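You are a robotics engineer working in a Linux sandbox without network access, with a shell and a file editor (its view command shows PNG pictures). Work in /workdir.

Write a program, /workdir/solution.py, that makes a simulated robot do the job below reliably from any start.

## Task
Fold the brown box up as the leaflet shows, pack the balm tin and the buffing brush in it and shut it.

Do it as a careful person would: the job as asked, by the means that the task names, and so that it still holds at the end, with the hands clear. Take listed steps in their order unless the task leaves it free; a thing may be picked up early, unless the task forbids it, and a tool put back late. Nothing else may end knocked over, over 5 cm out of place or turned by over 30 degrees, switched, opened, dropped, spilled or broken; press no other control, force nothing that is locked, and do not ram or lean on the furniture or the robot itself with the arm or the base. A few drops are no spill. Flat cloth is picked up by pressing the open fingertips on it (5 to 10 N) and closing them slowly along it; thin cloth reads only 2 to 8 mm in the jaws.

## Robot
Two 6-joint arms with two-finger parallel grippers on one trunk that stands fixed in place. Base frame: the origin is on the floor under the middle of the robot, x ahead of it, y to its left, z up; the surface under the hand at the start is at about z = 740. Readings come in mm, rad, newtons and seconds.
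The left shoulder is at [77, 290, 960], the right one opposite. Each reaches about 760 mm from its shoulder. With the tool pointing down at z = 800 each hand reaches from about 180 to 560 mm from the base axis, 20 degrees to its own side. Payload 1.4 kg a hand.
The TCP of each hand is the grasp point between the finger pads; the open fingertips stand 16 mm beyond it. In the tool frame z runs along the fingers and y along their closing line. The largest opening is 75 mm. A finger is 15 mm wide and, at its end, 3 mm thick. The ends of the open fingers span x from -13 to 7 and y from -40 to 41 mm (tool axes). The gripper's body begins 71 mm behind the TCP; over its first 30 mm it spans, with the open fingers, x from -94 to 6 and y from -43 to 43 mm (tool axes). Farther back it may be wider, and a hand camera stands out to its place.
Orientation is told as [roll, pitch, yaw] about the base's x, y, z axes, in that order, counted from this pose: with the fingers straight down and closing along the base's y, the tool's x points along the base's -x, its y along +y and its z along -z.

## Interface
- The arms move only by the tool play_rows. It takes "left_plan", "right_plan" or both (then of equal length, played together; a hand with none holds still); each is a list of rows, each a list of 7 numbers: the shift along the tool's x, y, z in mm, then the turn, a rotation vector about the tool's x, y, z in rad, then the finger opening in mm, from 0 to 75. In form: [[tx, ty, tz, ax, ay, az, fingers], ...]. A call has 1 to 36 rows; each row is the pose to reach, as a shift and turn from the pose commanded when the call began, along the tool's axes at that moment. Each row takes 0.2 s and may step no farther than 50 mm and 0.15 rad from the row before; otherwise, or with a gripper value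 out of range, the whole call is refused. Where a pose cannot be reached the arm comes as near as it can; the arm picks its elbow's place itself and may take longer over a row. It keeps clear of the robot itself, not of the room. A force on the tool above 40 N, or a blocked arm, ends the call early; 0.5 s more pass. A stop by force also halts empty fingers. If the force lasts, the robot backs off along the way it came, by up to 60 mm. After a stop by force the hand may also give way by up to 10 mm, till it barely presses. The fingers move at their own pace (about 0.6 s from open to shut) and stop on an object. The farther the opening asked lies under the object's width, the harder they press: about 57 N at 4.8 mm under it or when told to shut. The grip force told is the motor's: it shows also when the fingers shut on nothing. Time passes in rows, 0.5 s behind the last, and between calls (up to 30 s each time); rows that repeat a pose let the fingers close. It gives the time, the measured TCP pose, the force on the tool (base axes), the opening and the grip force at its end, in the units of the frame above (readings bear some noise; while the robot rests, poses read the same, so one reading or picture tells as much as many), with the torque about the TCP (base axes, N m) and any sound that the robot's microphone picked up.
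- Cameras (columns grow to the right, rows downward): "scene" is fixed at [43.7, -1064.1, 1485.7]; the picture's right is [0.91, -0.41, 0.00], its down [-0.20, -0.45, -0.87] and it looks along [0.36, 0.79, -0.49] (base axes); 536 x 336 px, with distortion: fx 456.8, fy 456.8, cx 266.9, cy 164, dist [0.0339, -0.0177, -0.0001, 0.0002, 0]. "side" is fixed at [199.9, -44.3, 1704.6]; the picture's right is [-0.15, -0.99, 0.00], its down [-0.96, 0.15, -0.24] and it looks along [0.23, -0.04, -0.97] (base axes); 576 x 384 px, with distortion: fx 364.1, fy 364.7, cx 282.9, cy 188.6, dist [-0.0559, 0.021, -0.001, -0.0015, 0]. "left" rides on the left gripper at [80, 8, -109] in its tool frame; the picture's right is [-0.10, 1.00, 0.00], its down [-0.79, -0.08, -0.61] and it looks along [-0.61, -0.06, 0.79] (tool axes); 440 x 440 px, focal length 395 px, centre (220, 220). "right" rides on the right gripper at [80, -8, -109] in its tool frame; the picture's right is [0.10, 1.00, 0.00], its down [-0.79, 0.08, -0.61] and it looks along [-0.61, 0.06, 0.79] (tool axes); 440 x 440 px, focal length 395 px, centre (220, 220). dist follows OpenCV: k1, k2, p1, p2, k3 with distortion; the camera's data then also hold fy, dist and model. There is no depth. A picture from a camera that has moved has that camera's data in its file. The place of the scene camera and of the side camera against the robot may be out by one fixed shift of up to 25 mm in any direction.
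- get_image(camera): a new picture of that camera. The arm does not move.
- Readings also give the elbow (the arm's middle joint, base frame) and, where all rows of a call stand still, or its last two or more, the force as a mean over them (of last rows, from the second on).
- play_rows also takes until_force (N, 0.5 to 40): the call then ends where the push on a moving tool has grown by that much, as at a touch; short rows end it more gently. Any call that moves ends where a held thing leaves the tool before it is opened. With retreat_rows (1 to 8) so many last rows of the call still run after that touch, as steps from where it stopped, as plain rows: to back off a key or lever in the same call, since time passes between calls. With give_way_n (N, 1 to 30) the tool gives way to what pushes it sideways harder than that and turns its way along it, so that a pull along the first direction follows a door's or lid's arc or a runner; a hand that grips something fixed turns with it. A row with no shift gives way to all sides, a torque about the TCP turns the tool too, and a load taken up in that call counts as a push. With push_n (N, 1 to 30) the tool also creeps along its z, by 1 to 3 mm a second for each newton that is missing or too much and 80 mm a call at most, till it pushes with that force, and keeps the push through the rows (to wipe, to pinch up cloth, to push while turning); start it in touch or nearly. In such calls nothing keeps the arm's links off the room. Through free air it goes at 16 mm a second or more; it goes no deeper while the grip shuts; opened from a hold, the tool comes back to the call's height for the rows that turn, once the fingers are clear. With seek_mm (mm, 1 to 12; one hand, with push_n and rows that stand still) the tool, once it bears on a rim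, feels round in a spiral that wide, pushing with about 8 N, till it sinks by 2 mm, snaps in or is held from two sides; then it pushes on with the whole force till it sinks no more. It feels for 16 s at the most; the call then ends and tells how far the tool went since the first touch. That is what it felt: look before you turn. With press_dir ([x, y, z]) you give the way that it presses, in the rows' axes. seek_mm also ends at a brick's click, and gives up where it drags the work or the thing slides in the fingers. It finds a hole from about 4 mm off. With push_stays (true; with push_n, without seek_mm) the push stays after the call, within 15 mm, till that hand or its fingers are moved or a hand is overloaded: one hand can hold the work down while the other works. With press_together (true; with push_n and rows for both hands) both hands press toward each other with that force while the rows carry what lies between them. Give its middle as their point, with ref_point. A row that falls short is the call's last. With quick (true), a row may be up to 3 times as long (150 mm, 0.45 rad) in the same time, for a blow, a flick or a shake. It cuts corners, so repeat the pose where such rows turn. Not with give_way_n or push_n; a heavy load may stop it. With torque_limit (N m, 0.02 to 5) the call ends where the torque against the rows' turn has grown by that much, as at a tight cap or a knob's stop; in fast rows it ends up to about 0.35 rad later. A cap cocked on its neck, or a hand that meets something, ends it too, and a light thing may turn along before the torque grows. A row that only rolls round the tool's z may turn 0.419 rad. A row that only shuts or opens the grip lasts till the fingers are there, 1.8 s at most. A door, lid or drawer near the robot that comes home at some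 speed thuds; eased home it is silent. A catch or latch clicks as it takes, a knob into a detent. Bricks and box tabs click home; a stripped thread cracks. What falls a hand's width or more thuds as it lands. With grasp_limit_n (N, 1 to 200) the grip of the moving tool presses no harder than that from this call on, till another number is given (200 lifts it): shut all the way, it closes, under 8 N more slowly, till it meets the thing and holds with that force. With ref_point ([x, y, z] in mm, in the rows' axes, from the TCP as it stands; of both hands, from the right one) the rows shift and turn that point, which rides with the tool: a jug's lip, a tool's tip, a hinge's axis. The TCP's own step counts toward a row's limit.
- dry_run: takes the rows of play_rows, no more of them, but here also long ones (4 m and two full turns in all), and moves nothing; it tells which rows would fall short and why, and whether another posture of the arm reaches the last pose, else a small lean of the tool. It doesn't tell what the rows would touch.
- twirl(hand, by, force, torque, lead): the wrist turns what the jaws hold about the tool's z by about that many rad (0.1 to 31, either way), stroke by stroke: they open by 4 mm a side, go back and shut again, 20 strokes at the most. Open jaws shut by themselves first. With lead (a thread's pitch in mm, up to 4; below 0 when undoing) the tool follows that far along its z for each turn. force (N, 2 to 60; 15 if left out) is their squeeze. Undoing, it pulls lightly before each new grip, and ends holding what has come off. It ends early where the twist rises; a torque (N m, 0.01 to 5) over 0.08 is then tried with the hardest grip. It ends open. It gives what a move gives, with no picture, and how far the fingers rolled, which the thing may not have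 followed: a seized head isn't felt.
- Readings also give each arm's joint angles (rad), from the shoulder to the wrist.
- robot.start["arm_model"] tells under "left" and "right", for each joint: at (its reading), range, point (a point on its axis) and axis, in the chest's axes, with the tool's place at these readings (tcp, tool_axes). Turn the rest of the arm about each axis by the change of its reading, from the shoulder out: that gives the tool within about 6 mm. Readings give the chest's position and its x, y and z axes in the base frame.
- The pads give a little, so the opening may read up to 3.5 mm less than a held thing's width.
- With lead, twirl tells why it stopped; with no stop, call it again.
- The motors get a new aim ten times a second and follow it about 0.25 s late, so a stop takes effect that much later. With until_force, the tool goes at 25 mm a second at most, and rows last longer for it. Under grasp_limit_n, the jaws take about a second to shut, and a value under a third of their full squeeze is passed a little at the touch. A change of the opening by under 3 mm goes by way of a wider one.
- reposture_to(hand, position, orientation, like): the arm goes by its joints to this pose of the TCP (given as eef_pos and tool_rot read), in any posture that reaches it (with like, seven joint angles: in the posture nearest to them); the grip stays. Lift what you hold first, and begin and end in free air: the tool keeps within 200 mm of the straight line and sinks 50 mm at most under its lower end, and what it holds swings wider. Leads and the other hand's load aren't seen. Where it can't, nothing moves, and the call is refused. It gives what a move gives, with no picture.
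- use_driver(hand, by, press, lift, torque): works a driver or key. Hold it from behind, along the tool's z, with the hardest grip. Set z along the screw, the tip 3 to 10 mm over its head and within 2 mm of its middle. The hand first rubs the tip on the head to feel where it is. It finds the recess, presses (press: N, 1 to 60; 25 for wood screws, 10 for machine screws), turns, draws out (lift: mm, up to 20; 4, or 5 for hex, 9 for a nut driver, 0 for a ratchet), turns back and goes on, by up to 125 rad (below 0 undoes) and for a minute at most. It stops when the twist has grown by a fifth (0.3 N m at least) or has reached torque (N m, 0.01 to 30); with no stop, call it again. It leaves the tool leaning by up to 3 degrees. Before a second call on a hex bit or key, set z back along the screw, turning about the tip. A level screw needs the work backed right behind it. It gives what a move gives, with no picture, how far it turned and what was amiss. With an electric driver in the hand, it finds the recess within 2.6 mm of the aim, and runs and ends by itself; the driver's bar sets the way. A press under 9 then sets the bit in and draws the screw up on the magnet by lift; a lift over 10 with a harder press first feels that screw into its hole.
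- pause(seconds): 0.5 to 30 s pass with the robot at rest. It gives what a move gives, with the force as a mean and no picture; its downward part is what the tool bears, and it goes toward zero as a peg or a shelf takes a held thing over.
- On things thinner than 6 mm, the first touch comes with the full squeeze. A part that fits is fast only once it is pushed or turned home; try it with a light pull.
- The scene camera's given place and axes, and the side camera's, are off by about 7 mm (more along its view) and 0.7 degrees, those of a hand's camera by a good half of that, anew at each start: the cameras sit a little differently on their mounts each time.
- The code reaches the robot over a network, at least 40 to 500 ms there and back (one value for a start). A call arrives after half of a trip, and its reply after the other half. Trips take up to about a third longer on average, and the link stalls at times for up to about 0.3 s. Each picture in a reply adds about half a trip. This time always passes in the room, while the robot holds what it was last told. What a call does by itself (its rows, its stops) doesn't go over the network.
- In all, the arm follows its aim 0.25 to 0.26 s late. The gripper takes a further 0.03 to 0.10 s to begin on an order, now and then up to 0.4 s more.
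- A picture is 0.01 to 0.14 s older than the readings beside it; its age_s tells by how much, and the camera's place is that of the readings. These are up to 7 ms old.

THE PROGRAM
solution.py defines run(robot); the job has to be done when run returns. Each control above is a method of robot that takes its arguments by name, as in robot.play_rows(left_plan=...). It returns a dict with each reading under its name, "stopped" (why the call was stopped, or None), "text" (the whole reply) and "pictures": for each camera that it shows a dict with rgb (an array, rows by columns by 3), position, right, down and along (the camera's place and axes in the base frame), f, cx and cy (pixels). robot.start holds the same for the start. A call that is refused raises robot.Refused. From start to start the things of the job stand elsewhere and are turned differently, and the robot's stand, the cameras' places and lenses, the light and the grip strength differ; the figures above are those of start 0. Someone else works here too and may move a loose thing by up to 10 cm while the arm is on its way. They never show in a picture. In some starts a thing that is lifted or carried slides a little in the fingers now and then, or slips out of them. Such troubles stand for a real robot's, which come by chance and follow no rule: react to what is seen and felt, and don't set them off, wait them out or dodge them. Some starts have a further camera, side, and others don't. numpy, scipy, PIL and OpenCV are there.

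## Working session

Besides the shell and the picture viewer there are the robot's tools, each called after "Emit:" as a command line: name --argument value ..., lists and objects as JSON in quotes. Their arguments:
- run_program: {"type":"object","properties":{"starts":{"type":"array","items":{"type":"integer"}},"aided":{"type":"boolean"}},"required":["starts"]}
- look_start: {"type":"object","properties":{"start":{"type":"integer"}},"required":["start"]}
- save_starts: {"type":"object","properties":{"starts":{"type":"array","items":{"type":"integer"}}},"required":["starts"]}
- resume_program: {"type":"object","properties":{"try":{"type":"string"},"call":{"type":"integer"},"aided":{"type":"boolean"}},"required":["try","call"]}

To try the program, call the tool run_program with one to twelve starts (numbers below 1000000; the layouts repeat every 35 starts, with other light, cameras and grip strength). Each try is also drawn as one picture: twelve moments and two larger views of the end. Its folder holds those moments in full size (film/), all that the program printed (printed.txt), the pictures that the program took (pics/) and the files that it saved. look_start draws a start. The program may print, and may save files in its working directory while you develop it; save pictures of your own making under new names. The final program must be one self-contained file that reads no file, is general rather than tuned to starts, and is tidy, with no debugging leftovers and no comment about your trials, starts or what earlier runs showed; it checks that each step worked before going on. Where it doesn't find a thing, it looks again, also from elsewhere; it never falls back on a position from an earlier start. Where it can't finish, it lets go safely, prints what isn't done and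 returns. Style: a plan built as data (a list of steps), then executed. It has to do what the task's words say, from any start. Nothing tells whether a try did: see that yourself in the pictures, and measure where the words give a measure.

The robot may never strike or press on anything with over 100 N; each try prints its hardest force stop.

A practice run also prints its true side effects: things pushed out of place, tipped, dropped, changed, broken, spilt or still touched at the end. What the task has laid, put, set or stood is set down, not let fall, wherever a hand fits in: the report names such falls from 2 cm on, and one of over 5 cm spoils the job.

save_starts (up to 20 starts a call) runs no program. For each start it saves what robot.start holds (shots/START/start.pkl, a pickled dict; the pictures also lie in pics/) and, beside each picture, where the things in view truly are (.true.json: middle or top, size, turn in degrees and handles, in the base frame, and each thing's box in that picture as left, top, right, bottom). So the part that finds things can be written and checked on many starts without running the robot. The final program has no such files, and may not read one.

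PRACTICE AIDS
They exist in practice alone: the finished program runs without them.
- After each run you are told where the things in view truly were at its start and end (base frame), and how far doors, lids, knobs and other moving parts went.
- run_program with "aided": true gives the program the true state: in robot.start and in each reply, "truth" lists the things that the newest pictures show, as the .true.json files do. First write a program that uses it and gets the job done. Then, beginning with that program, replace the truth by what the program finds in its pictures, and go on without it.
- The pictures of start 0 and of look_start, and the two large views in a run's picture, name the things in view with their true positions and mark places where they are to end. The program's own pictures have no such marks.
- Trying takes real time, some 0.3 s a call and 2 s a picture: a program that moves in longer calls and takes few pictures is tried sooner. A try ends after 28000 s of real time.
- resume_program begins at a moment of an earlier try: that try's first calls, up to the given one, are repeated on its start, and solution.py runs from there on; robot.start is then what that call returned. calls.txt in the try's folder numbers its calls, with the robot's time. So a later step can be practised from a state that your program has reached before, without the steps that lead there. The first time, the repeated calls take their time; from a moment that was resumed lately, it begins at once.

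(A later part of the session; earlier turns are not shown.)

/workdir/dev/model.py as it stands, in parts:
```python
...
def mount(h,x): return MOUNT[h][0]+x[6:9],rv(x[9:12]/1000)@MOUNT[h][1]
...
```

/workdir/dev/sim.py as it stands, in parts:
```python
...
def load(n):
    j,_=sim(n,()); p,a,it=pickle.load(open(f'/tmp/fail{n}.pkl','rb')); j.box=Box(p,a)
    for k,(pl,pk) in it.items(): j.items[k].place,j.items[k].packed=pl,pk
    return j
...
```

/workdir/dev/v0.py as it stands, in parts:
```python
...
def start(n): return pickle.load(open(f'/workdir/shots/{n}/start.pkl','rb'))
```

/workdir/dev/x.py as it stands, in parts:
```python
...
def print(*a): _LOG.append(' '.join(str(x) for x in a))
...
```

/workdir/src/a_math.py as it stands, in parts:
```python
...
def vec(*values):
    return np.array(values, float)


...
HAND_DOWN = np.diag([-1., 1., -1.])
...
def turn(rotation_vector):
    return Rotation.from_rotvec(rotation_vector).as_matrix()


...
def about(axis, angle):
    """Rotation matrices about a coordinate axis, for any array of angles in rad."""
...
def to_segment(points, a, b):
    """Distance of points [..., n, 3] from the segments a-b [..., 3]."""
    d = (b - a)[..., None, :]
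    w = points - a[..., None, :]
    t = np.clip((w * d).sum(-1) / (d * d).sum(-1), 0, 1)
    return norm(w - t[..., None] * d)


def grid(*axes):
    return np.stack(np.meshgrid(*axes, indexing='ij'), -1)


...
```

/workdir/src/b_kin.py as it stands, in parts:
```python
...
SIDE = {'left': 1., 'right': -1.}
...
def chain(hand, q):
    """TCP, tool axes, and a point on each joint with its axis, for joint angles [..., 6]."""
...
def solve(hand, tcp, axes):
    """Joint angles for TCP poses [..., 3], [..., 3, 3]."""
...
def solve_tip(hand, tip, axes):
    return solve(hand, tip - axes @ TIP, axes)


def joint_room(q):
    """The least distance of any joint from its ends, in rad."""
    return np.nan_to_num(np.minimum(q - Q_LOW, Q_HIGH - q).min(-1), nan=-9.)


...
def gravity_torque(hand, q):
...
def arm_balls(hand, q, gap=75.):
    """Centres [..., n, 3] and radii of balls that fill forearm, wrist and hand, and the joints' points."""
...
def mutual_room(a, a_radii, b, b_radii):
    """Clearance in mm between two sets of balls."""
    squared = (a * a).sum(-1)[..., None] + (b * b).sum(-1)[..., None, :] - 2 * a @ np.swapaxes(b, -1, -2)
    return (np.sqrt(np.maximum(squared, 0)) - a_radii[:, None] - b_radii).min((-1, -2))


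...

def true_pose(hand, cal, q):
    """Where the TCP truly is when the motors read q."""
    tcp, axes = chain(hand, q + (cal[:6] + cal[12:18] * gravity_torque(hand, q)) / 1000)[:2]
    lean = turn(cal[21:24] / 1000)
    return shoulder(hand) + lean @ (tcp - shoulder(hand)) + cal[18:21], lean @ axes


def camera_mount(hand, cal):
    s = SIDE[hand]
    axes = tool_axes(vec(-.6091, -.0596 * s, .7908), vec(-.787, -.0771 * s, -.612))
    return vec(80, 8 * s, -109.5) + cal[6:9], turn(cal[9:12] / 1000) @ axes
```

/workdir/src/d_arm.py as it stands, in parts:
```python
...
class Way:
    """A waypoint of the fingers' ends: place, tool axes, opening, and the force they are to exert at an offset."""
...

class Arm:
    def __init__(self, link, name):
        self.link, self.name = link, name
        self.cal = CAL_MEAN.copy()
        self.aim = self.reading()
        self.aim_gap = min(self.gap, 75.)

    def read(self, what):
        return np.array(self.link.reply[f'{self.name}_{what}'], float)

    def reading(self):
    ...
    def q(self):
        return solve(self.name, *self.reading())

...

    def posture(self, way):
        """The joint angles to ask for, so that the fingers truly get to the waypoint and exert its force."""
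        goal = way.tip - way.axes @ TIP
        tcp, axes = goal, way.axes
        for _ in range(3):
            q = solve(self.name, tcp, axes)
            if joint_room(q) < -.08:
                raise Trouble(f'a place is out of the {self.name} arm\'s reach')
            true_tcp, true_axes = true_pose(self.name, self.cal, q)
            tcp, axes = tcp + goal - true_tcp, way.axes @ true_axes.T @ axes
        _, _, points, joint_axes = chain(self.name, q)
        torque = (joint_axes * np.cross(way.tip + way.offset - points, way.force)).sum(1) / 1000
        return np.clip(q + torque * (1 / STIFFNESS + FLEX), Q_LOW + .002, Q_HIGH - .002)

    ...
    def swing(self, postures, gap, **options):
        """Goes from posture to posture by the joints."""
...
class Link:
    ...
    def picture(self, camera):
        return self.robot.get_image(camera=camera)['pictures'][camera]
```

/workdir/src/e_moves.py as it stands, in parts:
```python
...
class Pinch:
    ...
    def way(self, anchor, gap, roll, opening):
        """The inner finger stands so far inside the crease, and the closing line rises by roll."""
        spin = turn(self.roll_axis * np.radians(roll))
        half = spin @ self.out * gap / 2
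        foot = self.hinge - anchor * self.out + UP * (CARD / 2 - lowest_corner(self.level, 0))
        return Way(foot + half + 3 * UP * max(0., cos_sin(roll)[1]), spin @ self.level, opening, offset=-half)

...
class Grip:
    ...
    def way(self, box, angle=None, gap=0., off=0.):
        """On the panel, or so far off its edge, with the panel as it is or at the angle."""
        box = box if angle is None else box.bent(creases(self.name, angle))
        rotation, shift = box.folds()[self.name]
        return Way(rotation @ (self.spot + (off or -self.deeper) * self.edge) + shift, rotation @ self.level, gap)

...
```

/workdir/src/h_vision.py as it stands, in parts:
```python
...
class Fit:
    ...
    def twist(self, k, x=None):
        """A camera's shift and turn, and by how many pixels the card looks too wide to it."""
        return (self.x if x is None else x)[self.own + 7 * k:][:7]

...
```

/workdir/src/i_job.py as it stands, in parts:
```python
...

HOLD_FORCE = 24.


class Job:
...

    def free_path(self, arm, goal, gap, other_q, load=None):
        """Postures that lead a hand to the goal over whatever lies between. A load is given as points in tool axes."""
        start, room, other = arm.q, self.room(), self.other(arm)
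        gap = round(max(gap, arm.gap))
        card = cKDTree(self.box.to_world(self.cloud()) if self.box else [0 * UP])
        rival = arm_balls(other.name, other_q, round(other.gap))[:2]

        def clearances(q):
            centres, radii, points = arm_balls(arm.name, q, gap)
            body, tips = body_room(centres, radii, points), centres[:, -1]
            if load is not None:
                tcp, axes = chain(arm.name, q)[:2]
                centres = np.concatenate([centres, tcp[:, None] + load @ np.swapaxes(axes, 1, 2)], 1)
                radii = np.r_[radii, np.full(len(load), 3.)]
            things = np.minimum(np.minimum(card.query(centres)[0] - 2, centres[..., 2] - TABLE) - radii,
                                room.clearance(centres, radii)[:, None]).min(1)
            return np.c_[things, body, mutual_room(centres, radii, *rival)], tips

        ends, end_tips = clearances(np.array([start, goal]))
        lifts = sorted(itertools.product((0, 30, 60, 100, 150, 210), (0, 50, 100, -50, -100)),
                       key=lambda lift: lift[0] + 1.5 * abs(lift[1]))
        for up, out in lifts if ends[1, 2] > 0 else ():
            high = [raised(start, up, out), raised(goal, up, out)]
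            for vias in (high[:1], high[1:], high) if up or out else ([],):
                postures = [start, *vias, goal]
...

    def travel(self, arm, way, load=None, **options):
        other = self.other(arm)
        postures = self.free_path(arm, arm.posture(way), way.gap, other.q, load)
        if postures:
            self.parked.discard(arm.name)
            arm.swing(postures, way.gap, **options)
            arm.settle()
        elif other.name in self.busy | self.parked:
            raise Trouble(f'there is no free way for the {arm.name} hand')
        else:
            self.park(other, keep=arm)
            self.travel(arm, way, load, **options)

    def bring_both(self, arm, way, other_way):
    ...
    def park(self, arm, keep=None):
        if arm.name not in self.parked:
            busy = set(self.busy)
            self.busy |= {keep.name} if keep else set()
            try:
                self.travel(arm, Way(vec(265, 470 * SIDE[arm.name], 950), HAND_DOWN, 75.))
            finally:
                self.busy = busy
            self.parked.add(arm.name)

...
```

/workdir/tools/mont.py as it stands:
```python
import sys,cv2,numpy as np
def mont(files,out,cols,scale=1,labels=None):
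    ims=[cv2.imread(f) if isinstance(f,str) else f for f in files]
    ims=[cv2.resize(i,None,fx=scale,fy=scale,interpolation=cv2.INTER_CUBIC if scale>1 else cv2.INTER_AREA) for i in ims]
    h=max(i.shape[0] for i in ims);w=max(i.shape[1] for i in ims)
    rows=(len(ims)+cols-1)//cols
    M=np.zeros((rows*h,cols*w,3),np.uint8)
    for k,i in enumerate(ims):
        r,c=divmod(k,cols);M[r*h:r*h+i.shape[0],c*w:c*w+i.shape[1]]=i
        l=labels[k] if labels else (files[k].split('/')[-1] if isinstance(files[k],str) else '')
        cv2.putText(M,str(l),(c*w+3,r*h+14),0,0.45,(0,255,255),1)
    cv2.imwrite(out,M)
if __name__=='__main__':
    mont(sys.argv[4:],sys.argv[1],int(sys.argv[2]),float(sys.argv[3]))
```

```bash
cd /workdir; cat src/h_vision.py; cat dev/v0.py dev/v1.py dev/tip.py dev/cal0.py dev/fit0.py
```

```text
# ---------------------------------------------------------------- pictures

BENCH_COLOUR = vec(.67, 1, .94)


def colour_balanced(rgb):
    green = rgb[(rgb[..., 0] < .84 * rgb[..., 1]) & (rgb[..., 1] > 50)]
    if len(green) < 3000:
        return rgb
    return rgb * np.float32(BENCH_COLOUR / np.median(green / green[:, 1:2], 0))


class View:
    """A picture without distortion, the place of its camera, and the colour of each pixel."""

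    def __init__(self, camera, picture):
        self.camera = camera
        self.position = vec(*picture['position'])
        self.axes = Rotation.from_matrix(np.c_[picture['right'], picture['down'], picture['along']]).as_matrix()
        self.focal, self.centre = vec(picture['f'], picture.get('fy', picture['f'])), vec(picture['cx'], picture['cy'])
        lens = np.c_[np.diag([*self.focal, 0])[:, :2], [*self.centre, 1]]
        rgb = cv2.undistort(np.float32(picture['rgb']), lens, vec(*picture.get('dist', [0] * 5)))
        self.seen = cv2.erode(np.uint8(rgb.sum(-1) > 0), np.ones((3, 3)))
        r, g, b = np.moveaxis(colour_balanced(cv2.GaussianBlur(rgb, (0, 0), .7) + 1), 2, 0)
        self.warmth = r - .555 * (g + b)            # zero half way between card and bench
        self.green = (r < .85 * g) & (b < 1.15 * g) & (g > 22)
        self.red = (r > 1.5 * g) & (b > .64 * g) & (r > 50)
        self.tan = (r > 1.3 * b) & (r > 1.04 * g) & (r > 65) & ~self.red
        self.pale = (r > 105) & (r < 1.3 * b) & (r > .95 * g)
        self.evidence = None

    def nudged(self, twist):
        """With the camera shifted (mm) and turned (mrad)."""
        view = copy.copy(self)
        view.position, view.axes = self.position + twist[:3], turn(twist[3:6] / 1000) @ self.axes
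        return view

    def depth(self, points):
        return np.maximum((points - self.position) @ self.axes[:, 2], 1.)

    def project(self, points):
        own = (points - self.position) @ self.axes
        return own[..., :2] / np.maximum(own[..., 2:], 1.) * self.focal + self.centre

    def scale(self, points):
        """Pixels per mm."""
        return self.focal[0] / self.depth(points)

    def at(self, image, pixels):
        return ndimage.map_coordinates(np.float32(image), np.moveaxis(pixels, -1, 0)[::-1], order=1)

    def on_table(self):
        """Where each pixel's ray meets the table's plane."""
        rays = (grid(*map(np.arange, self.seen.shape))[..., ::-1] - self.centre) / self.focal
        rays = np.dstack([rays, np.ones(self.seen.shape)]) @ self.axes.T
        return self.position + rays * (TABLE - self.position[2]) / np.minimum(rays[..., 2:], -1e-3)

    def drawn(self, solids):
        """A mask of convex solids, each given by its corners."""
        mask = np.zeros(self.seen.shape, np.uint8)
        for corners in solids:
            if self.depth(corners).min() > 15:
                cv2.fillConvexPoly(mask, cv2.convexHull(np.int32(self.project(corners) * 16)), 1, shift=4)
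        return mask

    def hide(self, centres, radii):
        """Marks as unseen what lies behind these balls."""
        for pixel, radius, scale, depth in zip(self.project(centres), radii, self.scale(centres), self.depth(centres)):
            if depth > radius + 8:
                cv2.circle(self.seen, np.int32(pixel).tolist(), int(radius * scale) + 2, 0, -1)

    def weigh(self, room=None, items=()):
        """Finds which pixels speak for card (1) and against it (-1): floor, leaflet and items say nothing."""
        if room:
            points = self.on_table()
            bench = (room.on_top(points) > 6) & (look_up(room.from_tall, points) > 5)
        else:
            green = np.argwhere(cv2.erode(np.uint8(self.green), np.ones((7, 7))))[:, ::-1]
            bench = np.zeros(self.seen.shape, np.uint8)
            if len(green):
                cv2.fillConvexPoly(bench, cv2.convexHull(np.int32(green)), 1)
        free = 1 - self.drawn(item.to_world(item.cloud() * 1.2) for item in items)
        self.evidence = (np.float32(self.tan) * bench * free - self.green) * self.seen
        return self


# ---------------------------------------------------------------- finding the box in pictures

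def panel_corners(box):
    """The corners of both faces of each panel, in the world."""
    folds = box.folds()
    return [box.to_world(np.vstack([panel.outline + UP * CARD / 2, panel.outline - UP * CARD / 2]) @ folds[name][0].T
                         + folds[name][1]) for name, panel in PANELS.items()]


def rim_samples():
    """Points along the rims of both faces of the flat panels: panel's number, point, and the rim's direction."""
    rows = []
    for number, panel in enumerate(PANELS.values()):
        for a, b in zip(panel.outline, np.roll(panel.outline, -1, 0)):
            for t, face in itertools.product(np.linspace(2.5, norm(b - a) - 2.5, int(norm(b - a) / 5)), (-1, 1)):
                rows.append([number, *(a + t * unit(b - a) + face * CARD / 2 * UP), *unit(b - a)])
    rows = np.array(rows)
    return rows[:, 0].astype(int), rows[:, 1:4], rows[:, 4:]


RIM_PANELS, RIM_POINTS, RIM_DIRECTIONS = rim_samples()


def rim(box, step=0.):
    folds = box.folds()
    rotations, shifts = (np.array([folds[name][k] for name in PANELS])[RIM_PANELS] for k in (0, 1))
    return box.to_world(apply(rotations, RIM_POINTS + step * RIM_DIRECTIONS) + shifts)


def silhouette(view, box):
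    """The numbers of the rim's samples that lie on the box's outline in a view, with their outward normals."""
    points = rim(box)
    pixels = view.project(points)
    normals = unit((view.project(rim(box, 1.)) - pixels)[:, ::-1] * (1, -1) + 1e-9)
    numbers = np.flatnonzero((view.at(view.seen, pixels) > .99) & (view.depth(points) > 40))
    numbers, normals = np.tile(numbers, 2), np.vstack([normals[numbers], -normals[numbers]])
    for corners in panel_corners(box):
        hull = cv2.convexHull(np.float32(view.project(corners)))[:, 0]
        free = ~inside(hull, pixels[numbers] + .1 * normals) & ~inside(hull, pixels[numbers] + 4 * normals)
        numbers, normals = numbers[free], normals[free]
    return numbers, normals


def find_edges(view, pixels, normals, reach):
    """How far along each normal card gives way to bench; NaN where it doesn't within reach."""
    steps = np.arange(-int(reach) - 3, int(reach) + 3.1, .5)
    lines = pixels[:, None] + steps[:, None] * normals[:, None]
    warmth, seen = view.at(view.warmth, lines), view.at(view.seen, lines) > .99
    card, green = (view.at(mask, lines) > .5 for mask in (view.tan, view.green))
    before, after = warmth[:, 5:-6], warmth[:, 6:-5]
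    edge = ((before > 0) & (after <= 0) & (card[:, :-11] | card[:, 3:-8]) & green[:, 11:]
            & seen[:, :-11] & seen[:, 11:])
    offsets = np.where(edge, steps[5:-6] + .5 * before / np.maximum(before - after, 1e-6), np.inf)
    offsets = offsets[np.arange(len(pixels)), abs(offsets).argmin(1)]
    return np.where(abs(offsets) <= reach, offsets, np.nan)


class Fit:
    """Fits the box's place, some of its creases and the cameras' poses to the edges of card against bench."""

    def __init__(self, views, box, place_spread, angle_spreads, view_spreads):
        self.given_views, self.given_box, self.names = views, box, list(angle_spreads)
        self.spreads = np.r_[place_spread, list(angle_spreads.values()),
                             np.ravel([[shift] * 3 + [spin] * 3 + [.4] for shift, spin in view_spreads])]
        self.x = np.zeros(len(self.spreads))
        self.own = 3 + len(self.names)
        self.information = None

    def box(self, x=None):
        x = self.x if x is None else x
        box = self.given_box.at(self.given_box.place + x[:3] * vec(1, 1, np.pi / 180))
        return box.bent({name: box.angles[name] + change for name, change in zip(self.names, x[3:])})

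    def twist(self, k, x=None):
        """A camera's shift and turn, and by how many pixels the card looks too wide to it."""
        return (self.x if x is None else x)[self.own + 7 * k:][:7]

    def view(self, k):
        return self.given_views[k].nudged(self.twist(k))

    def equations(self, k, reach, without):
        """For one view: each edge's offset in mm, how it changes with each unknown, and its spread."""
        view, box = self.view(k), self.box()
        numbers, normals = silhouette(view, box)
        points = rim(box)[numbers]
        pixels, scale = view.project(points), view.scale(points)
        offsets = find_edges(view, pixels, normals, max(reach * view.scale(box.origin).clip(.2, 2.5), 2))
        wanted = np.array([not hangs_on(name, without) for name in PANELS])[RIM_PANELS[numbers]]
        found = np.isfinite(offsets) & wanted
        rates = np.zeros((len(numbers), len(self.x)))
        for column in [*range(self.own), *range(self.own + 7 * k, self.own + 7 * k + 6)]:
            x = self.x + .1 * (np.arange(len(self.x)) == column)
            moved = self.given_views[k].nudged(self.twist(k, x)).project(
                rim(self.box(x))[numbers] if column < self.own else points)
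            rates[:, column] = ((moved - pixels) * normals).sum(1) / .1
        rates[:, self.own + 7 * k + 6] = 1
        return (((offsets - self.twist(k)[6]) / scale)[found], (rates / scale[:, None])[found],
                np.hypot(.3 / scale, .35)[found])

    def run(self, reaches, without=()):
        """Looks for the edges within ever shorter reaches, in mm."""
        for reach in reaches:
            offsets, rates, spreads = (np.concatenate(part) for part in zip(
                *(self.equations(k, reach, without) for k in range(len(self.given_views)))))
            step = 0 * self.x
            for tolerance in np.array([2, 1, .5, .3, .3]) * reach:
                errors = (offsets - rates @ step) / np.maximum(tolerance, 1.5 * spreads)
                weights = 1 / (1 + errors ** 2) ** 2 / spreads ** 2 / 6
                self.information = (rates.T * weights) @ rates
                step = np.linalg.solve(self.information + np.diag(self.spreads ** -2.),
                                       rates.T @ (weights * offsets) - self.x / self.spreads ** 2)
            self.x = self.x + step
        return self

    def agreement(self):
        """How many of the outline's samples lie on an edge, and how many are belied by the pictures."""
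        box, good, bad = self.box(), 0, 0
        for k in range(len(self.given_views)):
            view = self.view(k)
            numbers, normals = silhouette(view, box)
            pixels, near = view.project(rim(box)[numbers]), 1 + 2 * view.scale(box.origin).clip(.2, 2.5)
            on_edge = np.isfinite(find_edges(view, pixels, normals, near))
            within, beyond = (view.at(view.evidence, pixels + side * (near + 1) * normals) for side in (-1, 1))
            good, bad = good + on_edge.sum(), bad + (~on_edge & ((within < -.5) | (beyond > .5))).sum()
        return good, bad


def places_around(place, distance, degrees, stride):
    steps = np.arange(-distance, distance + 1, stride)
    return place + grid(steps, steps, np.radians(np.arange(-degrees, degrees + 1, stride * .4))).reshape(-1, 3)


def overlaps(views, box, places):
    """How well the box at each of these places covers card and keeps off the bench's green."""
    cloud = box.cloud()
    cloud = cloud[np.random.default_rng(0).permutation(len(cloud))[:70 if len(places) > 20000 else 200]]
    return np.concatenate([sum(view.at(view.evidence, view.project(on_places(part, cloud))).mean(1) for view in views)
                           for part in np.array_split(places, len(places) // 4000 + 1)])


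def best_place(views, box, distance, degrees, stride):
    """The best place near the box's, and its overlap."""
    place = box.place
    for extent in ((distance, degrees, stride), (stride, stride * .4, stride / 3)):
        places = places_around(place, *extent)
        scores = overlaps(views, box, places) - 1e-4 * norm((places - box.place) * vec(1, 1, 150))
        place = places[np.argmax(scores)]
    return box.at(place), scores.max()


def likely_places(views, box, count):
    """The best few places on the whole table, each well apart from the others."""
    places = grid(np.arange(220, 760, 20.), np.arange(-640, 640, 20.), [0.]).reshape(-1, 3)
    middle = box.cloud().mean(0, keepdims=True)
    cover = sum(view.at(cv2.blur(view.evidence, (15, 15)), view.project(on_places(places, middle)))[:, 0]
                for view in views)
    places = (places[cover > -.4, None] + np.outer(np.radians(np.arange(0, 360, 8)), UP)).reshape(-1, 3)
    if not len(places):
        return []
    scores, boxes = overlaps(views, box, places), []
    for _ in range(count):
        best = places[np.argmax(scores)]
        boxes.append(box.at(best))
        scores[(norm((places - best)[:, :2]) < 80) & (abs(wrap(places[:, 2] - best[2])) < .6)] = -np.inf
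    return boxes


def covered(views, box):
    """The area in mm² of card that the box covers in the views, less that of bench."""
    corners = panel_corners(box)
    return sum(float((view.evidence * view.drawn(corners)).sum()) / view.scale(box.origin) ** 2 for view in views)


def scan_creases(views, box, names, least_gain):
    """Tries each crease at every angle, and takes another angle where it fits the pictures that much better."""
    for name in names:
        angles = np.arange(0, 126, 5.)
        gains = np.array([covered(views, box.bent({name: angle})) for angle in angles]) - covered(views, box)
        gains -= least_gain * (1 + abs(angles - box.angles[name]) / 60)
        if gains.max() > 0:
            box = box.bent({name: angles[np.argmax(gains)]})
    return box


# ---------------------------------------------------------------- finding the bench and the items

def from_above(views, images, cells, height):
    """For each view, an image of it as seen from above on a level plane."""
    points = np.dstack([cells, np.full(cells.shape[:2], TABLE + height)])
    return np.array([view.at(image, view.project(points)) for view, image in zip(views, images)])


def largest_part(mask):
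    labels, count = ndimage.label(mask)
    return labels == np.argmax(np.bincount(labels[mask], minlength=2)[1:]) + 1 if count else mask


def map_room(views, things):
    """The bench is the green rectangle; what no view sees as green stands on it. The things are left out."""
    green = (from_above(views, [view.green * view.seen for view in views], CELLS, 0) > .6).any(0)
    bench = largest_part(ndimage.binary_closing(ndimage.binary_opening(green), iterations=3)) & green
    if bench.sum() < 100:
        raise Trouble('the bench is not in view')
    corners = cv2.boxPoints(cv2.minAreaRect(np.float32(CELLS[bench])))
    top = inside(cv2.convexHull(corners)[:, 0], CELLS, 1.)
    taken = top & ~green
    for points in things:
        taken &= cKDTree(points[:, :2]).query(CELLS, distance_upper_bound=30)[0] > 25
    labels, count = ndimage.label(ndimage.binary_opening(taken, np.ones((2, 2))))
    pale = from_above(views, [view.pale * view.seen for view in views], CELLS, 0).max(0) > .5
    leaflets = np.flatnonzero(ndimage.sum(ndimage.binary_erosion(pale), labels, np.arange(count + 1)) > 40)
    tall = np.isin(labels, leaflets[leaflets > 0])
    return Room(top, labels > 0, tall)


def find_item(views, item, box, room, near=None):
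    """The place where the item's top fits the pictures best, and how well from 0 to 1."""
    size = 2.5
    low, high = (vec(170, -700), vec(830, 700)) if near is None else (near[:2] - 190, near[:2] + 190)
    cells = grid(*(np.arange(a, b, size) for a, b in zip(low, high)))
    images, weights = [], []
    for view in views:
        seen = view.seen if item.round else view.seen * (1 - cv2.dilate(view.drawn(panel_corners(box)), np.ones((3, 3))))
        weights.append(seen * view.scale(box.origin if near is None else vec(*near[:2], TABLE)).clip(.2, 1.5))
        colour = view.red | view.tan if not item.round else cv2.morphologyEx(
            np.uint8(view.red), cv2.MORPH_CLOSE, np.ones((2 * int(5 * weights[-1].max()) + 1,) * 2))
        images.append((2. * colour - 1) * weights[-1])
    height = item.size[2] - (4 if item.round else 7)
    match = np.float32(from_above(views, images, cells, height).sum(0)
                       / np.maximum(from_above(views, weights, cells, height).sum(0), .2))
    allowed = (room.on_top(cells) > 0) & (look_up(room.from_tall, cells) > 0)
    offsets = grid(*[np.arange(-28, 29) * size] * 2)
    best = -1., None
    for yaw in [0.] if item.round else np.radians(np.arange(0, 180, 4)):
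        outline = item.outline() @ about(2, yaw).T
        body, ring = inside(outline, offsets), inside(outline, offsets, 14) & ~inside(outline, offsets)
        template = cv2.GaussianBlur(np.float32(body / body.sum() - ring / ring.sum()), (0, 0), 1.2)
        scores = np.where(allowed, cv2.filter2D(match, -1, template, borderType=cv2.BORDER_CONSTANT), -1)
        scores /= 2 * template[body].sum()
        if scores.max() > best[0]:
            best = scores.max(), vec(*cells.reshape(-1, 2)[np.argmax(scores)], yaw)
    return best[1], best[0]


import glob,pickle,json,sys
for f in sorted(glob.glob('/workdir/src/*.py')): exec(open(f).read())
np.set_printoptions(precision=2,suppress=True,linewidth=200)
LAY=pickle.load(open('/workdir/dev/layouts.pkl','rb'))
def start(n): return pickle.load(open(f'/workdir/shots/{n}/start.pkl','rb'))
exec(open('/workdir/dev/v0.py').read())
import time
def robot_balls(h,q,gap):
    c,r,p=arm_balls(h,q,gap); return np.vstack([c,np.linspace(p[1],p[2],6)]),np.r_[r,[45]*6]
def views_of(s,names):
    V=[]
    for k in names:
        v=View(k,s['pictures'][k])
        for h in SIDE:
            R=Rotation.from_euler('xyz',s[h+'_tool_rot']).as_matrix()@HAND_DOWN; c,r=robot_balls(h,solve(h,np.array(s[h+'_eef_pos']),R),75.); v.hide(c,r+(0 if k==h else 12))
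        V.append(v.weigh())
    return V
def room_image(room,box=None,items=()):
    im=np.zeros(room.top.shape+(3,),np.uint8); im[room.top]=(70,110,40); im[room.low]=(0,0,170); im[room.tall]=(210,210,210)
    im=cv2.resize(im,None,fx=2,fy=2,interpolation=cv2.INTER_NEAREST)
    for th,c in [(box,(90,170,220))]+[(i,(255,0,255)) for i in items]:
        if th is not None and th.place is not None:
            for p in th.to_world(th.cloud()): cv2.circle(im,(int((p[1]+1005)/5),int((p[0]+5)/5)),1,c,-1)
    return np.ascontiguousarray(im[::-1,::-1])
if __name__=='__main__':
  ims=[]
  for n in range(35):
    s=start(n); xe,yl,c,yaw,tin,br,by=LAY[n]; t=time.process_time(); V=views_of(s,['scene'])
    B=likely_places(V,Box((0,0,0)),3); res=[best_place(V,b,20,8,10) for b in B]; t1=time.process_time()-t
    F=[Fit(V,b,(30,30,10),{},[(10,10)]).run((12,8,5,3)) for b,_ in res]; A=[f.agreement() for f in F]; k=np.argmax([g-b for g,b in A]); b=F[k].box()
    room=map_room(V,[b.to_world(b.cloud())]); its=[Item('tin',(53,53,25)),Item('brush',(104,36,29))]; o=[]
    for it,tr in zip(its,(tin,br)):
        it.place,sc=find_item(V,it,b,room); o.append(f'{(it.place[:2]-tr[:2]).round()} {sc:.2f}')
    print(n,k,(b.place[:2]-c[:2]).round(),round(np.degrees(wrap(b.place[2]-np.radians(yaw)))),np.round([r[1] for r in res],2),np.array(A).tolist(),*o,round((np.degrees(it.place[2])-by+90)%180-90),f'{t1:.1f} {time.process_time()-t:.1f}')
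    ims.append(room_image(room,b,its)); cv2.putText(ims[-1],str(n),(5,20),0,.7,(255,255,255))
  ims.append(0*ims[0]); cv2.imwrite('/workdir/v/m.png',cv2.resize(np.vstack([np.hstack(ims[i:i+6]) for i in range(0,36,6)]),None,fx=.7,fy=.7,interpolation=cv2.INTER_AREA))
def find_tip(rgb,uv,half=20):
    u0,v0=int(uv[0])-half,int(uv[1])-half
    win=rgb[v0:v0+2*half+6,u0:u0+2*half].astype(np.float32).max(2)
    win=cv2.resize(win,None,fx=4,fy=4,interpolation=cv2.INTER_LINEAR)
    back=np.median(win[:16]); dark=np.percentile(win[-24:],8)
    if back-dark<45: return None
    n,lab=cv2.connectedComponents((win<(back+dark)/2).astype(np.uint8))
    row=lab[-1][lab[-1]>0]
    if not len(row): return None
    m=lab==np.bincount(row).argmax(); w=m.sum(1); top=np.argmax(w>=8)
    if top<8 or top+40>len(w) or not 14<w[top+10]<48 or not 24<w[top+36]<84: return None
    return A(u0+(np.nonzero(m[top+8])[0].mean()+.5)/4-.5,v0+top/4-.5)
CAL={'left':np.array([5.6, -2.1, -8.01, 7.21, 17.03, -17.25, 3.31, 0.98, 0.41, 1.74, -0.27, -2.44, -0.0, 0.12, 0.8, 5.67, 7.7, -0.0, 0.49, 0.47, 0.11, 9.57, -1.5, -0.14]),'right':np.array([-6.42, 4.86, 1.9, -0.69, -24.37, 22.03, 5.31, 0.37, -6.71, -6.3, -1.21, -1.83, -0.0, 0.21, -0.17, 9.96, 19.25, -0.0, -0.35, -2.32, 1.02, -4.67, -8.48, -0.16])}
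BOX0=([439.99, -100.94, 740.0],-2.5833723906422996)
from scipy.optimize import least_squares
from scipy.ndimage import map_coordinates
HALF=np.array([(0,-162.8),(33,-162.8),(34,-166),(66,-166),(67,-162.8),(86.5,-162.8),(88.5,-121.3),(88.5,-114.5),(91.5,-114.5),(91.5,-68),(94.5,-68),(94.5,-124),(123.5,-124),(133,-105),(133,-68),(135,-68),(135,68),(133,68),(133,103),(123.5,119),(94.5,119),(94.5,68),(91.5,68),(91.5,114.6),(87,114.6),(87,120),(100,126),(112,140),(123,160),(123,228),(87,241),(87,247.5),(84,247.5),(72,284),(0,284)],float)
SLOT=np.array([(32,-67),(32,-63),(68,-63),(68,-67),(32,-67)],float)
def segs(HALF,SLOT):
    S=[(a,b) for a,b in zip(HALF,HALF[1:])]+[(a,b) for a,b in zip(SLOT,SLOT[1:])]
    m=A(-1,1)
    return S+[(b*m,a*m) for a,b in S]
def samples(S,step=4):
    P=[];N=[];I=[];F=[]
    for k,(a,b) in enumerate(S):
        L=np.linalg.norm(b-a)
        if L<8: continue
        n=int((L-4)/step)+1; d=(b-a)/L
        for t in np.linspace(2.5,L-2.5,n): P.append(a+d*t);N.append((d[1],-d[0]));I.append(k);F.append(t/L)
    return np.array(P),np.array(N),np.array(I),np.array(F)
def find_edges(cam,P,T,Nn,reach,img):
    uv=cam.project(P); t=cam.project(P+T)-uv; t/=np.linalg.norm(t,axis=1)[:,None]
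    n=np.c_[t[:,1],-t[:,0]]; n*=np.sign(((cam.project(P+Nn)-uv)*n).sum(1))[:,None]
    k=np.arange(-reach-3,reach+3.1,.5)
    pts=uv[:,None]+k[None,:,None]*n[:,None]
    H,W=img.shape[:2]
    ok=(pts[...,0].min(1)>1)&(pts[...,0].max(1)<W-2)&(pts[...,1].min(1)>1)&(pts[...,1].max(1)<H-2)
    pf=pts.astype(np.float32)
    v=cv2.remap(img,pf[...,0],pf[...,1],cv2.INTER_LINEAR)
    r=v[...,0]
    g=(r[:,:-2]-r[:,2:])[:,5:-5]
    inn=v[:,:-12]; out=v[:,12:]
    good=(inn[...,0]>inn[...,1]*1.05)&(inn[...,0]>inn[...,2]*1.2)&(inn[...,0]>90)
    sc=g*good*np.exp(-.5*(k[6:-6]/(reach*.8))**2)
    j=np.clip(sc.argmax(1),1,g.shape[1]-2); i=np.arange(len(P))
    a,b,c=g[i,j-1],g[i,j],g[i,j+1]
    ok&=(sc[i,j]>8)&(b>=a)&(b>=c)
    o=out[i,j]
    ok&=~((o[:,1]<62)&(o[:,1]<o[:,0]*1.12))|(reach<4)&False
    off=k[6:-6][j]+.25*(a-c)/np.minimum(a-2*b+c,-1e-6)
    return uv+off[:,None]*n,n,ok
def fitcam(cam,S,c,RB,reaches=(22,14,8,4,3,2)):
    P,N,I,F=samples(S); P3=np.c_[P,0*P[:,0]]@RB.T+c; N3=np.c_[N,0*P[:,0]]@RB.T; T3=np.cross([0,0,1.],N3)
    img=cam.rgb.astype(np.float32); p0,Rc=cam.p,cam.R; x=np.zeros(6)
    mk=lambda x:cam.moved(p0+x[:3],rv(x[3:]/300)@Rc)
    for reach in reaches:
        e,n,ok=find_edges(mk(x),P3,T3,N3,reach,img)
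        f=lambda x:np.r_[((mk(x).project(P3[ok])-e[ok])*n[ok]).sum(1),x*reach/150]
        r=least_squares(f,x,loss='cauchy',f_scale=reach/5); x=r.x
    res=r.fun[:-6]
    return mk(x),dict(e=e[ok],n=n[ok],I=I[ok],F=F[ok],res=res,J=r.jac[:-6])
```

```bash
cd /workdir; ls shots/3/pics; python3 tools/mont.py v/a.png 4 1 shots/3/pics/*scene.png shots/3/pics/*side.png shots/3/pics/*left.png shots/3/pics/*right.png; python3 -c "
import pickle
L=pickle.load(open('dev/layouts.pkl','rb'))
import numpy as np
for k,v in L.items(): print(k,round(v[0]),round(v[1]),np.round(v[2][:2]).astype(int),round(v[3]),np.round(v[4][:2]).astype(int),np.round(v[5][:2]).astype(int),round(v[6]))
s=pickle.load(open('shots/3/start.pkl','rb')); print(list(s)); print({k:v for k,v in s['pictures']['left'].items() if k!='rgb'})
"
```

```text
000_left.json
000_left.png
000_left.true.json
000_right.json
000_right.png
000_right.true.json
000_scene.json
000_scene.png
000_scene.true.json
000_side.json
000_side.png
000_side.true.json
0 304 176 [ 440 -101] -148 [366 123] [637  54] 19
1 208 96 [ 412 -324] -2 [268 -36] [490  17] -149
2 280 92 [ 524 -291] 158 [473 -17] [595  -9] -140
3 244 224 [431 -93] 144 [441 124] [564 168] -71
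4 244 100 [ 402 -195] 145 [452  48] [592 -42] 151
5 252 204 [ 420 -127] -150 [437 128] [557  97] -133
6 292 72 [ 479 -288] -173 [361 -30] [479 -36] 34
7 272 132 [ 473 -292] 154 [518  70] [557 -80] 136
8 260 208 [398 -85] 145 [328 111] [579  92] 16
9 344 248 [475 -56] 161 [467 187] [631 161] -67
10 348 100 [ 506 -308] -156 [487 -28] [607 -11] -39
11 244 216 [ 466 -161] 176 [588  85] [467 132] -129
12 240 184 [ 533 -150] 125 [343 113] [496  96] -119
13 312 188 [ 468 -138] -169 [693 111] [543  93] -9
14 264 132 [ 411 -161] 147 [370  50] [640  42] 13
15 356 184 [ 518 -192] -4 [422 124] [716  70] -27
16 296 156 [ 477 -265] -149 [621 -57] [483  68] 76
17 244 232 [ 460 -143] -164 [312 211] [416  74] -7
18 180 80 [ 383 -266] 152 [263  -5] [382  25] -62
19 208 296 [322 -53] -165 [333 213] [494 198] 55
20 344 204 [ 527 -208] 150 [426  -7] [651 103] 7
21 364 156 [ 491 -242] -26 [419  46] [556  95] -61
22 200 184 [ 346 -163] -157 [261  89] [382  73] 140
23 244 308 [363 -75] -177 [330 222] [536 161] 28
24 356 152 [ 487 -137] 158 [466  91] [603  75] -44
25 284 240 [ 528 -194] 143 [396 131] [603  63] -174
26 184 596 [507 288] -140 [280 276] [532 524] -172
27 252 140 [ 424 -321] 10 [308  63] [290 -53] 62
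28 236 88 [ 418 -280] 171 [530  25] [441   4] -113
29 336 164 [ 488 -268] -7 [440  83] [605  86] -75
30 192 188 [ 374 -250] 10 [374 144] [567  47] -37
31 260 180 [ 422 -185] -177 [359  41] [312 149] -13
32 196 152 [ 326 -186] -161 [402  74] [574 -15] 177
33 232 144 [ 410 -238] -171 [324  51] [578 -16] -168
34 284 148 [ 495 -293] -27 [361  -4] [494  59] 84
['stopped', 'text', 'time', 'left_eef_pos', 'left_tool_rot', 'left_contact_force', 'left_torque', 'left_finger_gap', 'left_grip_force', 'left_joint angles', 'left_elbow', 'right_eef_pos', 'right_tool_rot', 'right_contact_force', 'right_torque', 'right_finger_gap', 'right_grip_force', 'right_joint angles', 'right_elbow', 'chest position', 'chest axes', 'pictures', 'arm_model']
{'position': array([ 245.5,  530.3, 1060.5]), 'right': array([0.0891, 0.9959, 0.0144]), 'down': array([ 0.7865, -0.0792,  0.6124]), 'along': array([ 0.6112, -0.0433, -0.7904]), 'f': 395.4, 'cx': 220.0, 'cy': 220.0, 'age_s': 0.084}
```

View /workdir/v/a.png

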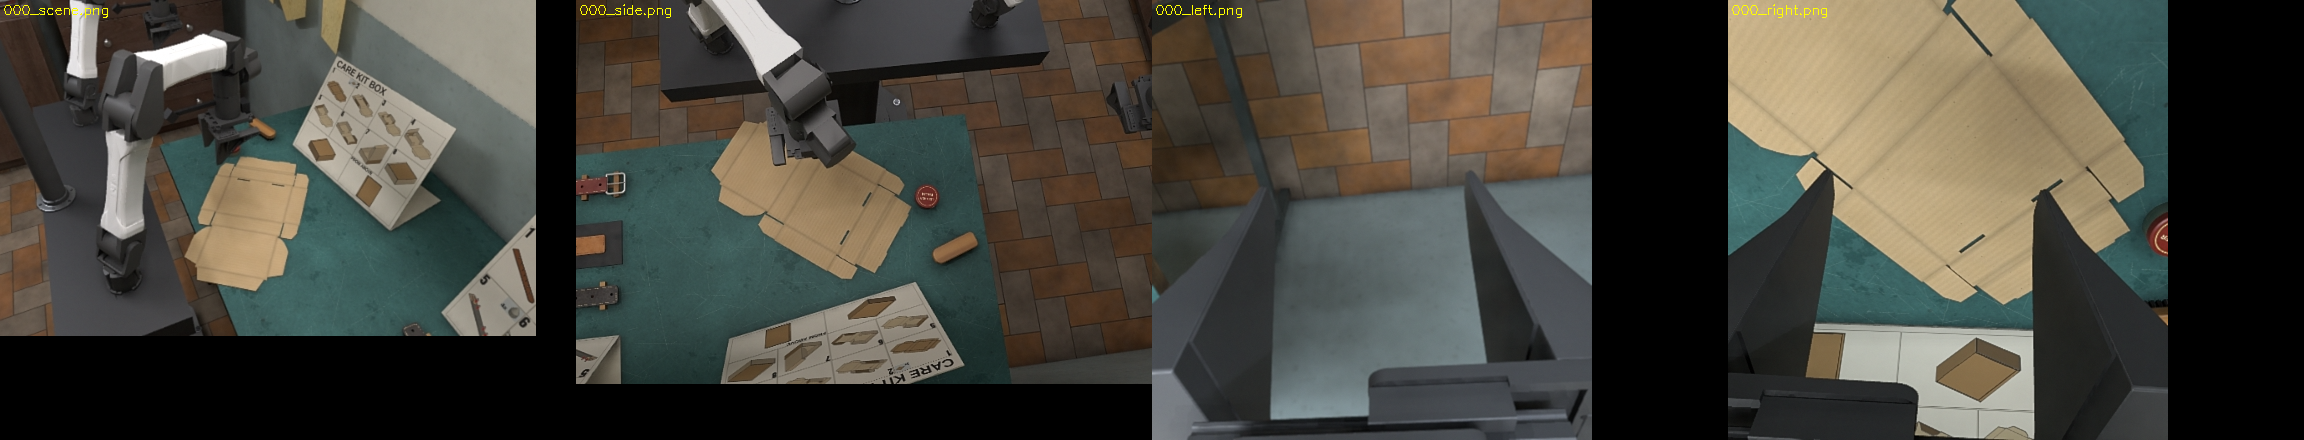

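```bash
cd /workdir; grep -l find_tip dev/*.py old/* 2>/dev/null; ls old dev/*.pkl; ls runs | tail -3; ls /tmp/*.py 2>/dev/null; for f in $(grep -l find_tip dev/*.py /tmp/*.py 2>/dev/null| grep -v tip.py); do echo "## $f"; cat $f; done | head -120
```

```text
dev/tip.py
dev/layouts.pkl

old:
src1
x1.py
069_start0
070_start0
071_start0
/tmp/b.py
/tmp/cal.py
/tmp/g.py
/tmp/g2.py
/tmp/t.py
/tmp/t1.py
## /tmp/cal.py
exec(open('dev/all.py').read())
for f in('fit0','tip','model'): exec(open(f'dev/{f}.py').read())
D=pickle.load(open('runs/004_start0/data.pkl','rb'));V,cams=pickle.load(open('/tmp/cams.pkl','rb'));T=D['truth']
c=A(*T['brown box']['centre']);c[2]=742.5;RB=Rz(np.radians(T['brown box']['yaw']))
obs=[(d['cam'],read_q(d['r'],d['cam']),cm) for d,cm in zip(D['data'][2:],cams[2:])]
tips={}
for h in HANDS:
    L=[]
    for d in D['data']:
        if d['cam']==h and d['r'][h+'_finger_gap']>70:
            cm=Cam(d['pic']).moved(*MOUNT[h]); t=[find_tip(cm.rgb,cm.project(A(6.5,s*39,15.5))) for s in(-1,1)]
            if t[0] is not None and t[1] is not None: L.append(t)
    tips[h]=np.median(L,0); print(len(L),tips[h],np.std(L,0).ravel())
def res(z):
    out=[];X={'left':z[:24],'right':z[24:48]};Q=Rz(z[50]/1000)
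    for h,q,cm in obs:
        p,R=true_pose(h,X[h],q);mp,mR=mount(h,X[h]);cp=p+R@mp;cR=R@mR
        op=Q@(cm.p-c)+c+A(z[48],z[49],0);oR=Q@cm.R
        out+=[((op+oR[:,2]*250)-(cp+cR[:,2]*250))/.6,lg(oR@cR.T)*1000/2]
    for h in HANDS:
        cm=cams[2].moved(*mount(h,X[h]))
        out+=[(cm.project([A(6.5,-39,15.5),A(6.5,39,15.5)])-tips[h]).ravel()/.3,(X[h]-MEAN)/PRIOR]
    out.append(z[48:]/A(.4,.4,5))
    return np.concatenate(out)
r=least_squares(res,np.r_[MEAN,MEAN,0,0,0],loss='soft_l1');print(r.x[:48].reshape(-1,6),r.x[48:],np.sqrt((r.fun[:len(obs)*6].reshape(-1,6)**2).mean(0)),r.fun[len(obs)*6:][:4])
open('dev/cal0.py','w').write(f"CAL={{'left':np.array({r.x[:24].round(2).tolist()}),'right':np.array({r.x[24:48].round(2).tolist()})}}\nBOX0=({(c+A(r.x[48],r.x[49],-2.5)).round(2).tolist()},{np.radians(T['brown box']['yaw'])+r.x[50]/1000})\n")
```

```bash
cd /workdir; export OMP_NUM_THREADS=1 OPENBLAS_NUM_THREADS=1; cat > /tmp/p.py <<'E'
exec(open('/workdir/dev/v0.py').read())
C=[]
for n in range(35):
    s=start(n); p=s['pictures']['scene']; C.append(p['position'])
    if n%4==0 or n==26: print(n,p['position'],p['along'],round(p['f']),p['rgb'].shape,s['left_eef_pos'],s['right_eef_pos'])
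C=np.array(C)
T=grid(np.arange(260,640,40.),np.arange(-400,240,40.),[750.]).reshape(-1,3)
def hidden(q):
    c,r,p=arm_balls('right',q,75.); c=np.vstack([c,np.linspace(p[1],p[2],6)]); r=np.r_[r,[45]*6]
    return np.mean([((to_segment(c,np.broadcast_to(cam,T.shape),T)-r).min(1)<5).mean() for cam in C[::3]])
print('old',hidden(solve_tip('right',vec(265,-470,950),HAND_DOWN)))
for hd in(30,45,60,75):
  for r,z,tilt in((260,950,0),(260,1050,20),(300,1100,40),(330,1150,60),(360,1220,80)):
    a=np.radians(-hd); ax=about(2,a)@about(1,-np.radians(tilt))@HAND_DOWN; tip=vec(60+r*np.cos(a),-300+r*np.sin(a),z); q=solve_tip('right',tip,ax)
    print(hd,r,z,tilt,q,joint_room(q).round(2),hidden(q).round(2))
E
python3 /tmp/p.py
```

```text
0 [   43.7 -1064.1  1485.7] [ 0.36  0.79 -0.49] 457 (336, 536, 3) [310.2, 128.5, 974.0] [289.5, -166.7, 984.6]
4 [ 136.  -801.9 1454.7] [ 0.35  0.64 -0.69] 383 (336, 536, 3) [293.5, 406.0, 999.1] [328.9, -218.7, 974.6]
8 [ 156.4 -766.1 1365.1] [ 0.29  0.75 -0.59] 408 (336, 536, 3) [261.0, 87.0, 1013.0] [300.5, -146.8, 1011.8]
12 [ 244.9 -605.4 1512.1] [ 0.3   0.55 -0.78] 380 (336, 536, 3) [349.0, 497.4, 951.5] [327.9, -220.7, 952.7]
16 [-110.2 -672.1 1405.5] [ 0.6   0.54 -0.59] 457 (336, 536, 3) [297.6, 394.0, 951.4] [334.8, -260.2, 953.0]
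20 [ 379.   588.5 1575. ] [ 0.1 -0.7 -0.7] 457 (336, 536, 3) [286.5, 418.4, 984.7] [313.3, -241.5, 952.6]
24 [ 263.8 -580.  1587.7] [ 0.32  0.43 -0.84] 342 (336, 536, 3) [338.8, 509.2, 952.2] [296.9, -152.3, 1012.6]
26 [ 653.3 -345.6 1550.1] [-0.12  0.67 -0.74] 414 (336, 536, 3) [287.3, 416.9, 951.4] [271.9, 19.2, 952.5]
28 [ -24.6  678.9 1839.3] [ 0.28 -0.59 -0.76] 457 (336, 536, 3) [302.9, 382.5, 949.2] [233.9, -602.5, 952.3]
32 [ -33.8 -712.3 1412.7] [ 0.47  0.57 -0.67] 457 (336, 536, 3) [374.7, 451.0, 949.2] [324.3, -225.9, 989.1]
old 0.2317708333333333
30 260 950 0 [-0.52  0.13  1.75  1.27  1.57  0.  ] 0.27 0.24
30 260 1050 20 [-0.52 -0.16  1.63  1.33  1.57 -0.  ] 0.21 0.19
30 300 1100 40 [-0.52 -0.29  1.64  1.09  1.57  0.  ] 0.44 0.17
30 330 1150 60 [-0.52 -0.44  1.76  0.77  1.57  0.  ] 0.76 0.14
30 360 1220 80 [-0.52 -0.5   1.83  0.42  1.57 -0.  ] 1.03 0.13
45 260 950 0 [-0.79  0.13  1.75  1.27  1.57 -0.  ] 0.27 0.22
45 260 1050 20 [-0.79 -0.16  1.63  1.33  1.57 -0.  ] 0.21 0.17
45 300 1100 40 [-0.79 -0.29  1.64  1.09  1.57 -0.  ] 0.44 0.15
45 330 1150 60 [-0.79 -0.44  1.76  0.77  1.57 -0.  ] 0.76 0.13
45 360 1220 80 [-0.79 -0.5   1.83  0.42  1.57  0.  ] 1.03 0.11
60 260 950 0 [-1.05  0.13  1.75  1.27  1.57  0.  ] 0.27 0.18
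60 260 1050 20 [-1.05 -0.16  1.63  1.33  1.57 -0.  ] 0.21 0.14
60 300 1100 40 [-1.05 -0.29  1.64  1.09  1.57  0.  ] 0.44 0.13
60 330 1150 60 [-1.05 -0.44  1.76  0.77  1.57 -0.  ] 0.76 0.1
60 360 1220 80 [-1.05 -0.5   1.83  0.42  1.57  0.  ] 1.03 0.09
75 260 950 0 [-1.31  0.13  1.75  1.27  1.57  0.  ] 0.27 0.09
75 260 1050 20 [-1.31 -0.16  1.63  1.33  1.57  0.  ] 0.21 0.08
75 300 1100 40 [-1.31 -0.29  1.64  1.09  1.57  0.  ] 0.44 0.07
75 330 1150 60 [-1.31 -0.44  1.76  0.77  1.57 -0.  ] 0.76 0.06
75 360 1220 80 [-1.31 -0.5   1.83  0.42  1.57 -0.  ] 1.03 0.06
```

```bash
cd /workdir; python3 - <<'E'
import re
def sub(f,a,b,cnt=1):
    s=open(f).read(); assert a in s,(f,a); open(f,'w').write(s.replace(a,b,cnt))
# camera mount from the start picture
s=open('src/b_kin.py').read(); i=s.index('def camera_mount'); open('src/b_kin.py','w').write(s[:i])
sub('src/d_arm.py','''        self.aim_gap = min(self.gap, 75.)

    def read''','''        self.aim_gap = min(self.gap, 75.)
        position, axes = camera_pose(link.reply['pictures'].get(name) or link.picture(name))
        self.mount = (position - self.aim[0]) @ self.aim[1], self.aim[1].T @ axes

    def read''')
sub('src/d_arm.py','''    def posture(self, way):''','''    def posture_behind(self, position, axes):
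        """The joint readings that go with a camera pose as the robot tells it."""
        axes = axes @ self.mount[1].T
        return solve(self.name, position - axes @ self.mount[0], axes)

    def true_mount(self, cal):
        return self.mount[0] + cal[6:9], turn(cal[9:12] / 1000) @ self.mount[1]

    def true_camera(self, q, cal):
        (tcp, axes), (position, own) = true_pose(self.name, cal, q), self.true_mount(cal)
        return tcp + axes @ position, axes @ own

    def balls(self):
        """Balls that fill the whole arm as it stands."""
        centres, radii, points = arm_balls(self.name, true_angles(self.name, self.cal, self.q), round(self.gap))
        return np.vstack([centres, np.linspace(points[1], points[2], 6)]), np.r_[radii, [45] * 6]

    def posture(self, way):''')
sub('src/b_kin.py','''def true_pose(hand, cal, q):
    """Where the TCP truly is when the motors read q."""
    tcp, axes = chain(hand, q + (cal[:6] + cal[12:18] * gravity_torque(hand, q)) / 1000)[:2]
''','''def true_angles(hand, cal, q):
    return q + (cal[:6] + cal[12:18] * gravity_torque(hand, q)) / 1000


def true_pose(hand, cal, q):
    """Where the TCP truly is when the motors read q."""
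    tcp, axes = chain(hand, true_angles(hand, cal, q))[:2]
''')
sub('src/d_arm.py','''class Arm:
''','''def camera_pose(picture):
    axes = np.c_[picture['right'], picture['down'], picture['along']]
    return vec(*picture['position']), Rotation.from_matrix(axes).as_matrix()


class Arm:
''')
sub('src/h_vision.py','''        self.position = vec(*picture['position'])
        self.axes = Rotation.from_matrix(np.c_[picture['right'], picture['down'], picture['along']]).as_matrix()
''','''        self.position, self.axes = camera_pose(picture)
''')
sub('src/h_vision.py','''        self.evidence = None

    def nudged(self, twist):
        """With the camera shifted (mm) and turned (mrad)."""
        view = copy.copy(self)
        view.position, view.axes = self.position + twist[:3], turn(twist[3:6] / 1000) @ self.axes
        return view
''','''        self.brightness = rgb.max(-1)
        self.evidence = self.q = None

    def posed(self, position, axes):
        view = copy.copy(self)
        view.position, view.axes = position, axes
        return view

    def nudged(self, twist):
        """With the camera shifted (mm) and turned (mrad)."""
        return self.posed(self.position + twist[:3], turn(twist[3:6] / 1000) @ self.axes)
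''')
sub('src/i_job.py','''    def free_path(self, arm, goal, gap, other_q, load=None):
        """Postures that lead a hand to the goal over whatever lies between. A load is given as points in tool axes."""
        start, room, other = arm.q, self.room(), self.other(arm)
        gap = round(max(gap, arm.gap))
''','''    def clearances(self, arm, gap, other_q, load=None):
        """A function that tells, for postures of an arm, how far it is from things, from the robot's body and from
        the other arm, and where its fingers are. A load is given as points in tool axes."""
        room, other = self.room(), self.other(arm)
''')
sub('src/i_job.py','''            return np.c_[things, body, mutual_room(centres, radii, *rival)], tips

''','''            return np.c_[things, body, mutual_room(centres, radii, *rival)], tips

        return clearances

    def free_path(self, arm, goal, gap, other_q, load=None):
        """Postures that lead a hand to the goal over whatever lies between."""
        start, clearances = arm.q, self.clearances(arm, round(max(gap, arm.gap)), other_q, load)
''')
sub('src/i_job.py','''    def travel(self, arm, way, load=None, **options):
        other = self.other(arm)
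        postures = self.free_path(arm, arm.posture(way), way.gap, other.q, load)
        if postures:
            self.parked.discard(arm.name)
            arm.swing(postures, way.gap, **options)
''','''    def travel(self, arm, way, load=None, **options):
        self.go(arm, arm.posture(way), way.gap, load, **options)

    def go(self, arm, goal, gap=75., load=None, **options):
        other = self.other(arm)
        postures = self.free_path(arm, goal, gap, other.q, load)
        if postures:
            self.parked.discard(arm.name)
            arm.swing(postures, gap, **options)
''')
sub('src/i_job.py','''            self.travel(arm, way, load, **options)
''','''            self.go(arm, goal, gap, load, **options)
''')
sub('src/i_job.py','''                self.travel(arm, Way(vec(265, 470 * SIDE[arm.name], 950), HAND_DOWN, 75.))
''','''                self.go(arm, PARKED)
''')
sub('src/i_job.py','''HOLD_FORCE = 24.
''','''HOLD_FORCE = 24.
PARKED = vec(-1.15, -.05, 1.68, 1.3, np.pi / 2, 0)     # swung outwards, with the hand well above the table
''')
E
python3 - <<'E'
exec(open('/workdir/dev/v0.py').read())
for h in SIDE: print(chain(h,PARKED)[:2])
E
```

```text
(array([ 167.18,  539.49, 1024.89]), array([[-0.4 , -0.91,  0.09],
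       [-0.89,  0.41,  0.19],
       [-0.21,  0.  , -0.98]]))
(array([ 167.18, -539.49, 1024.89]), array([[-0.4 ,  0.91,  0.09],
       [ 0.89,  0.41, -0.19],
       [-0.21,  0.  , -0.98]]))
```

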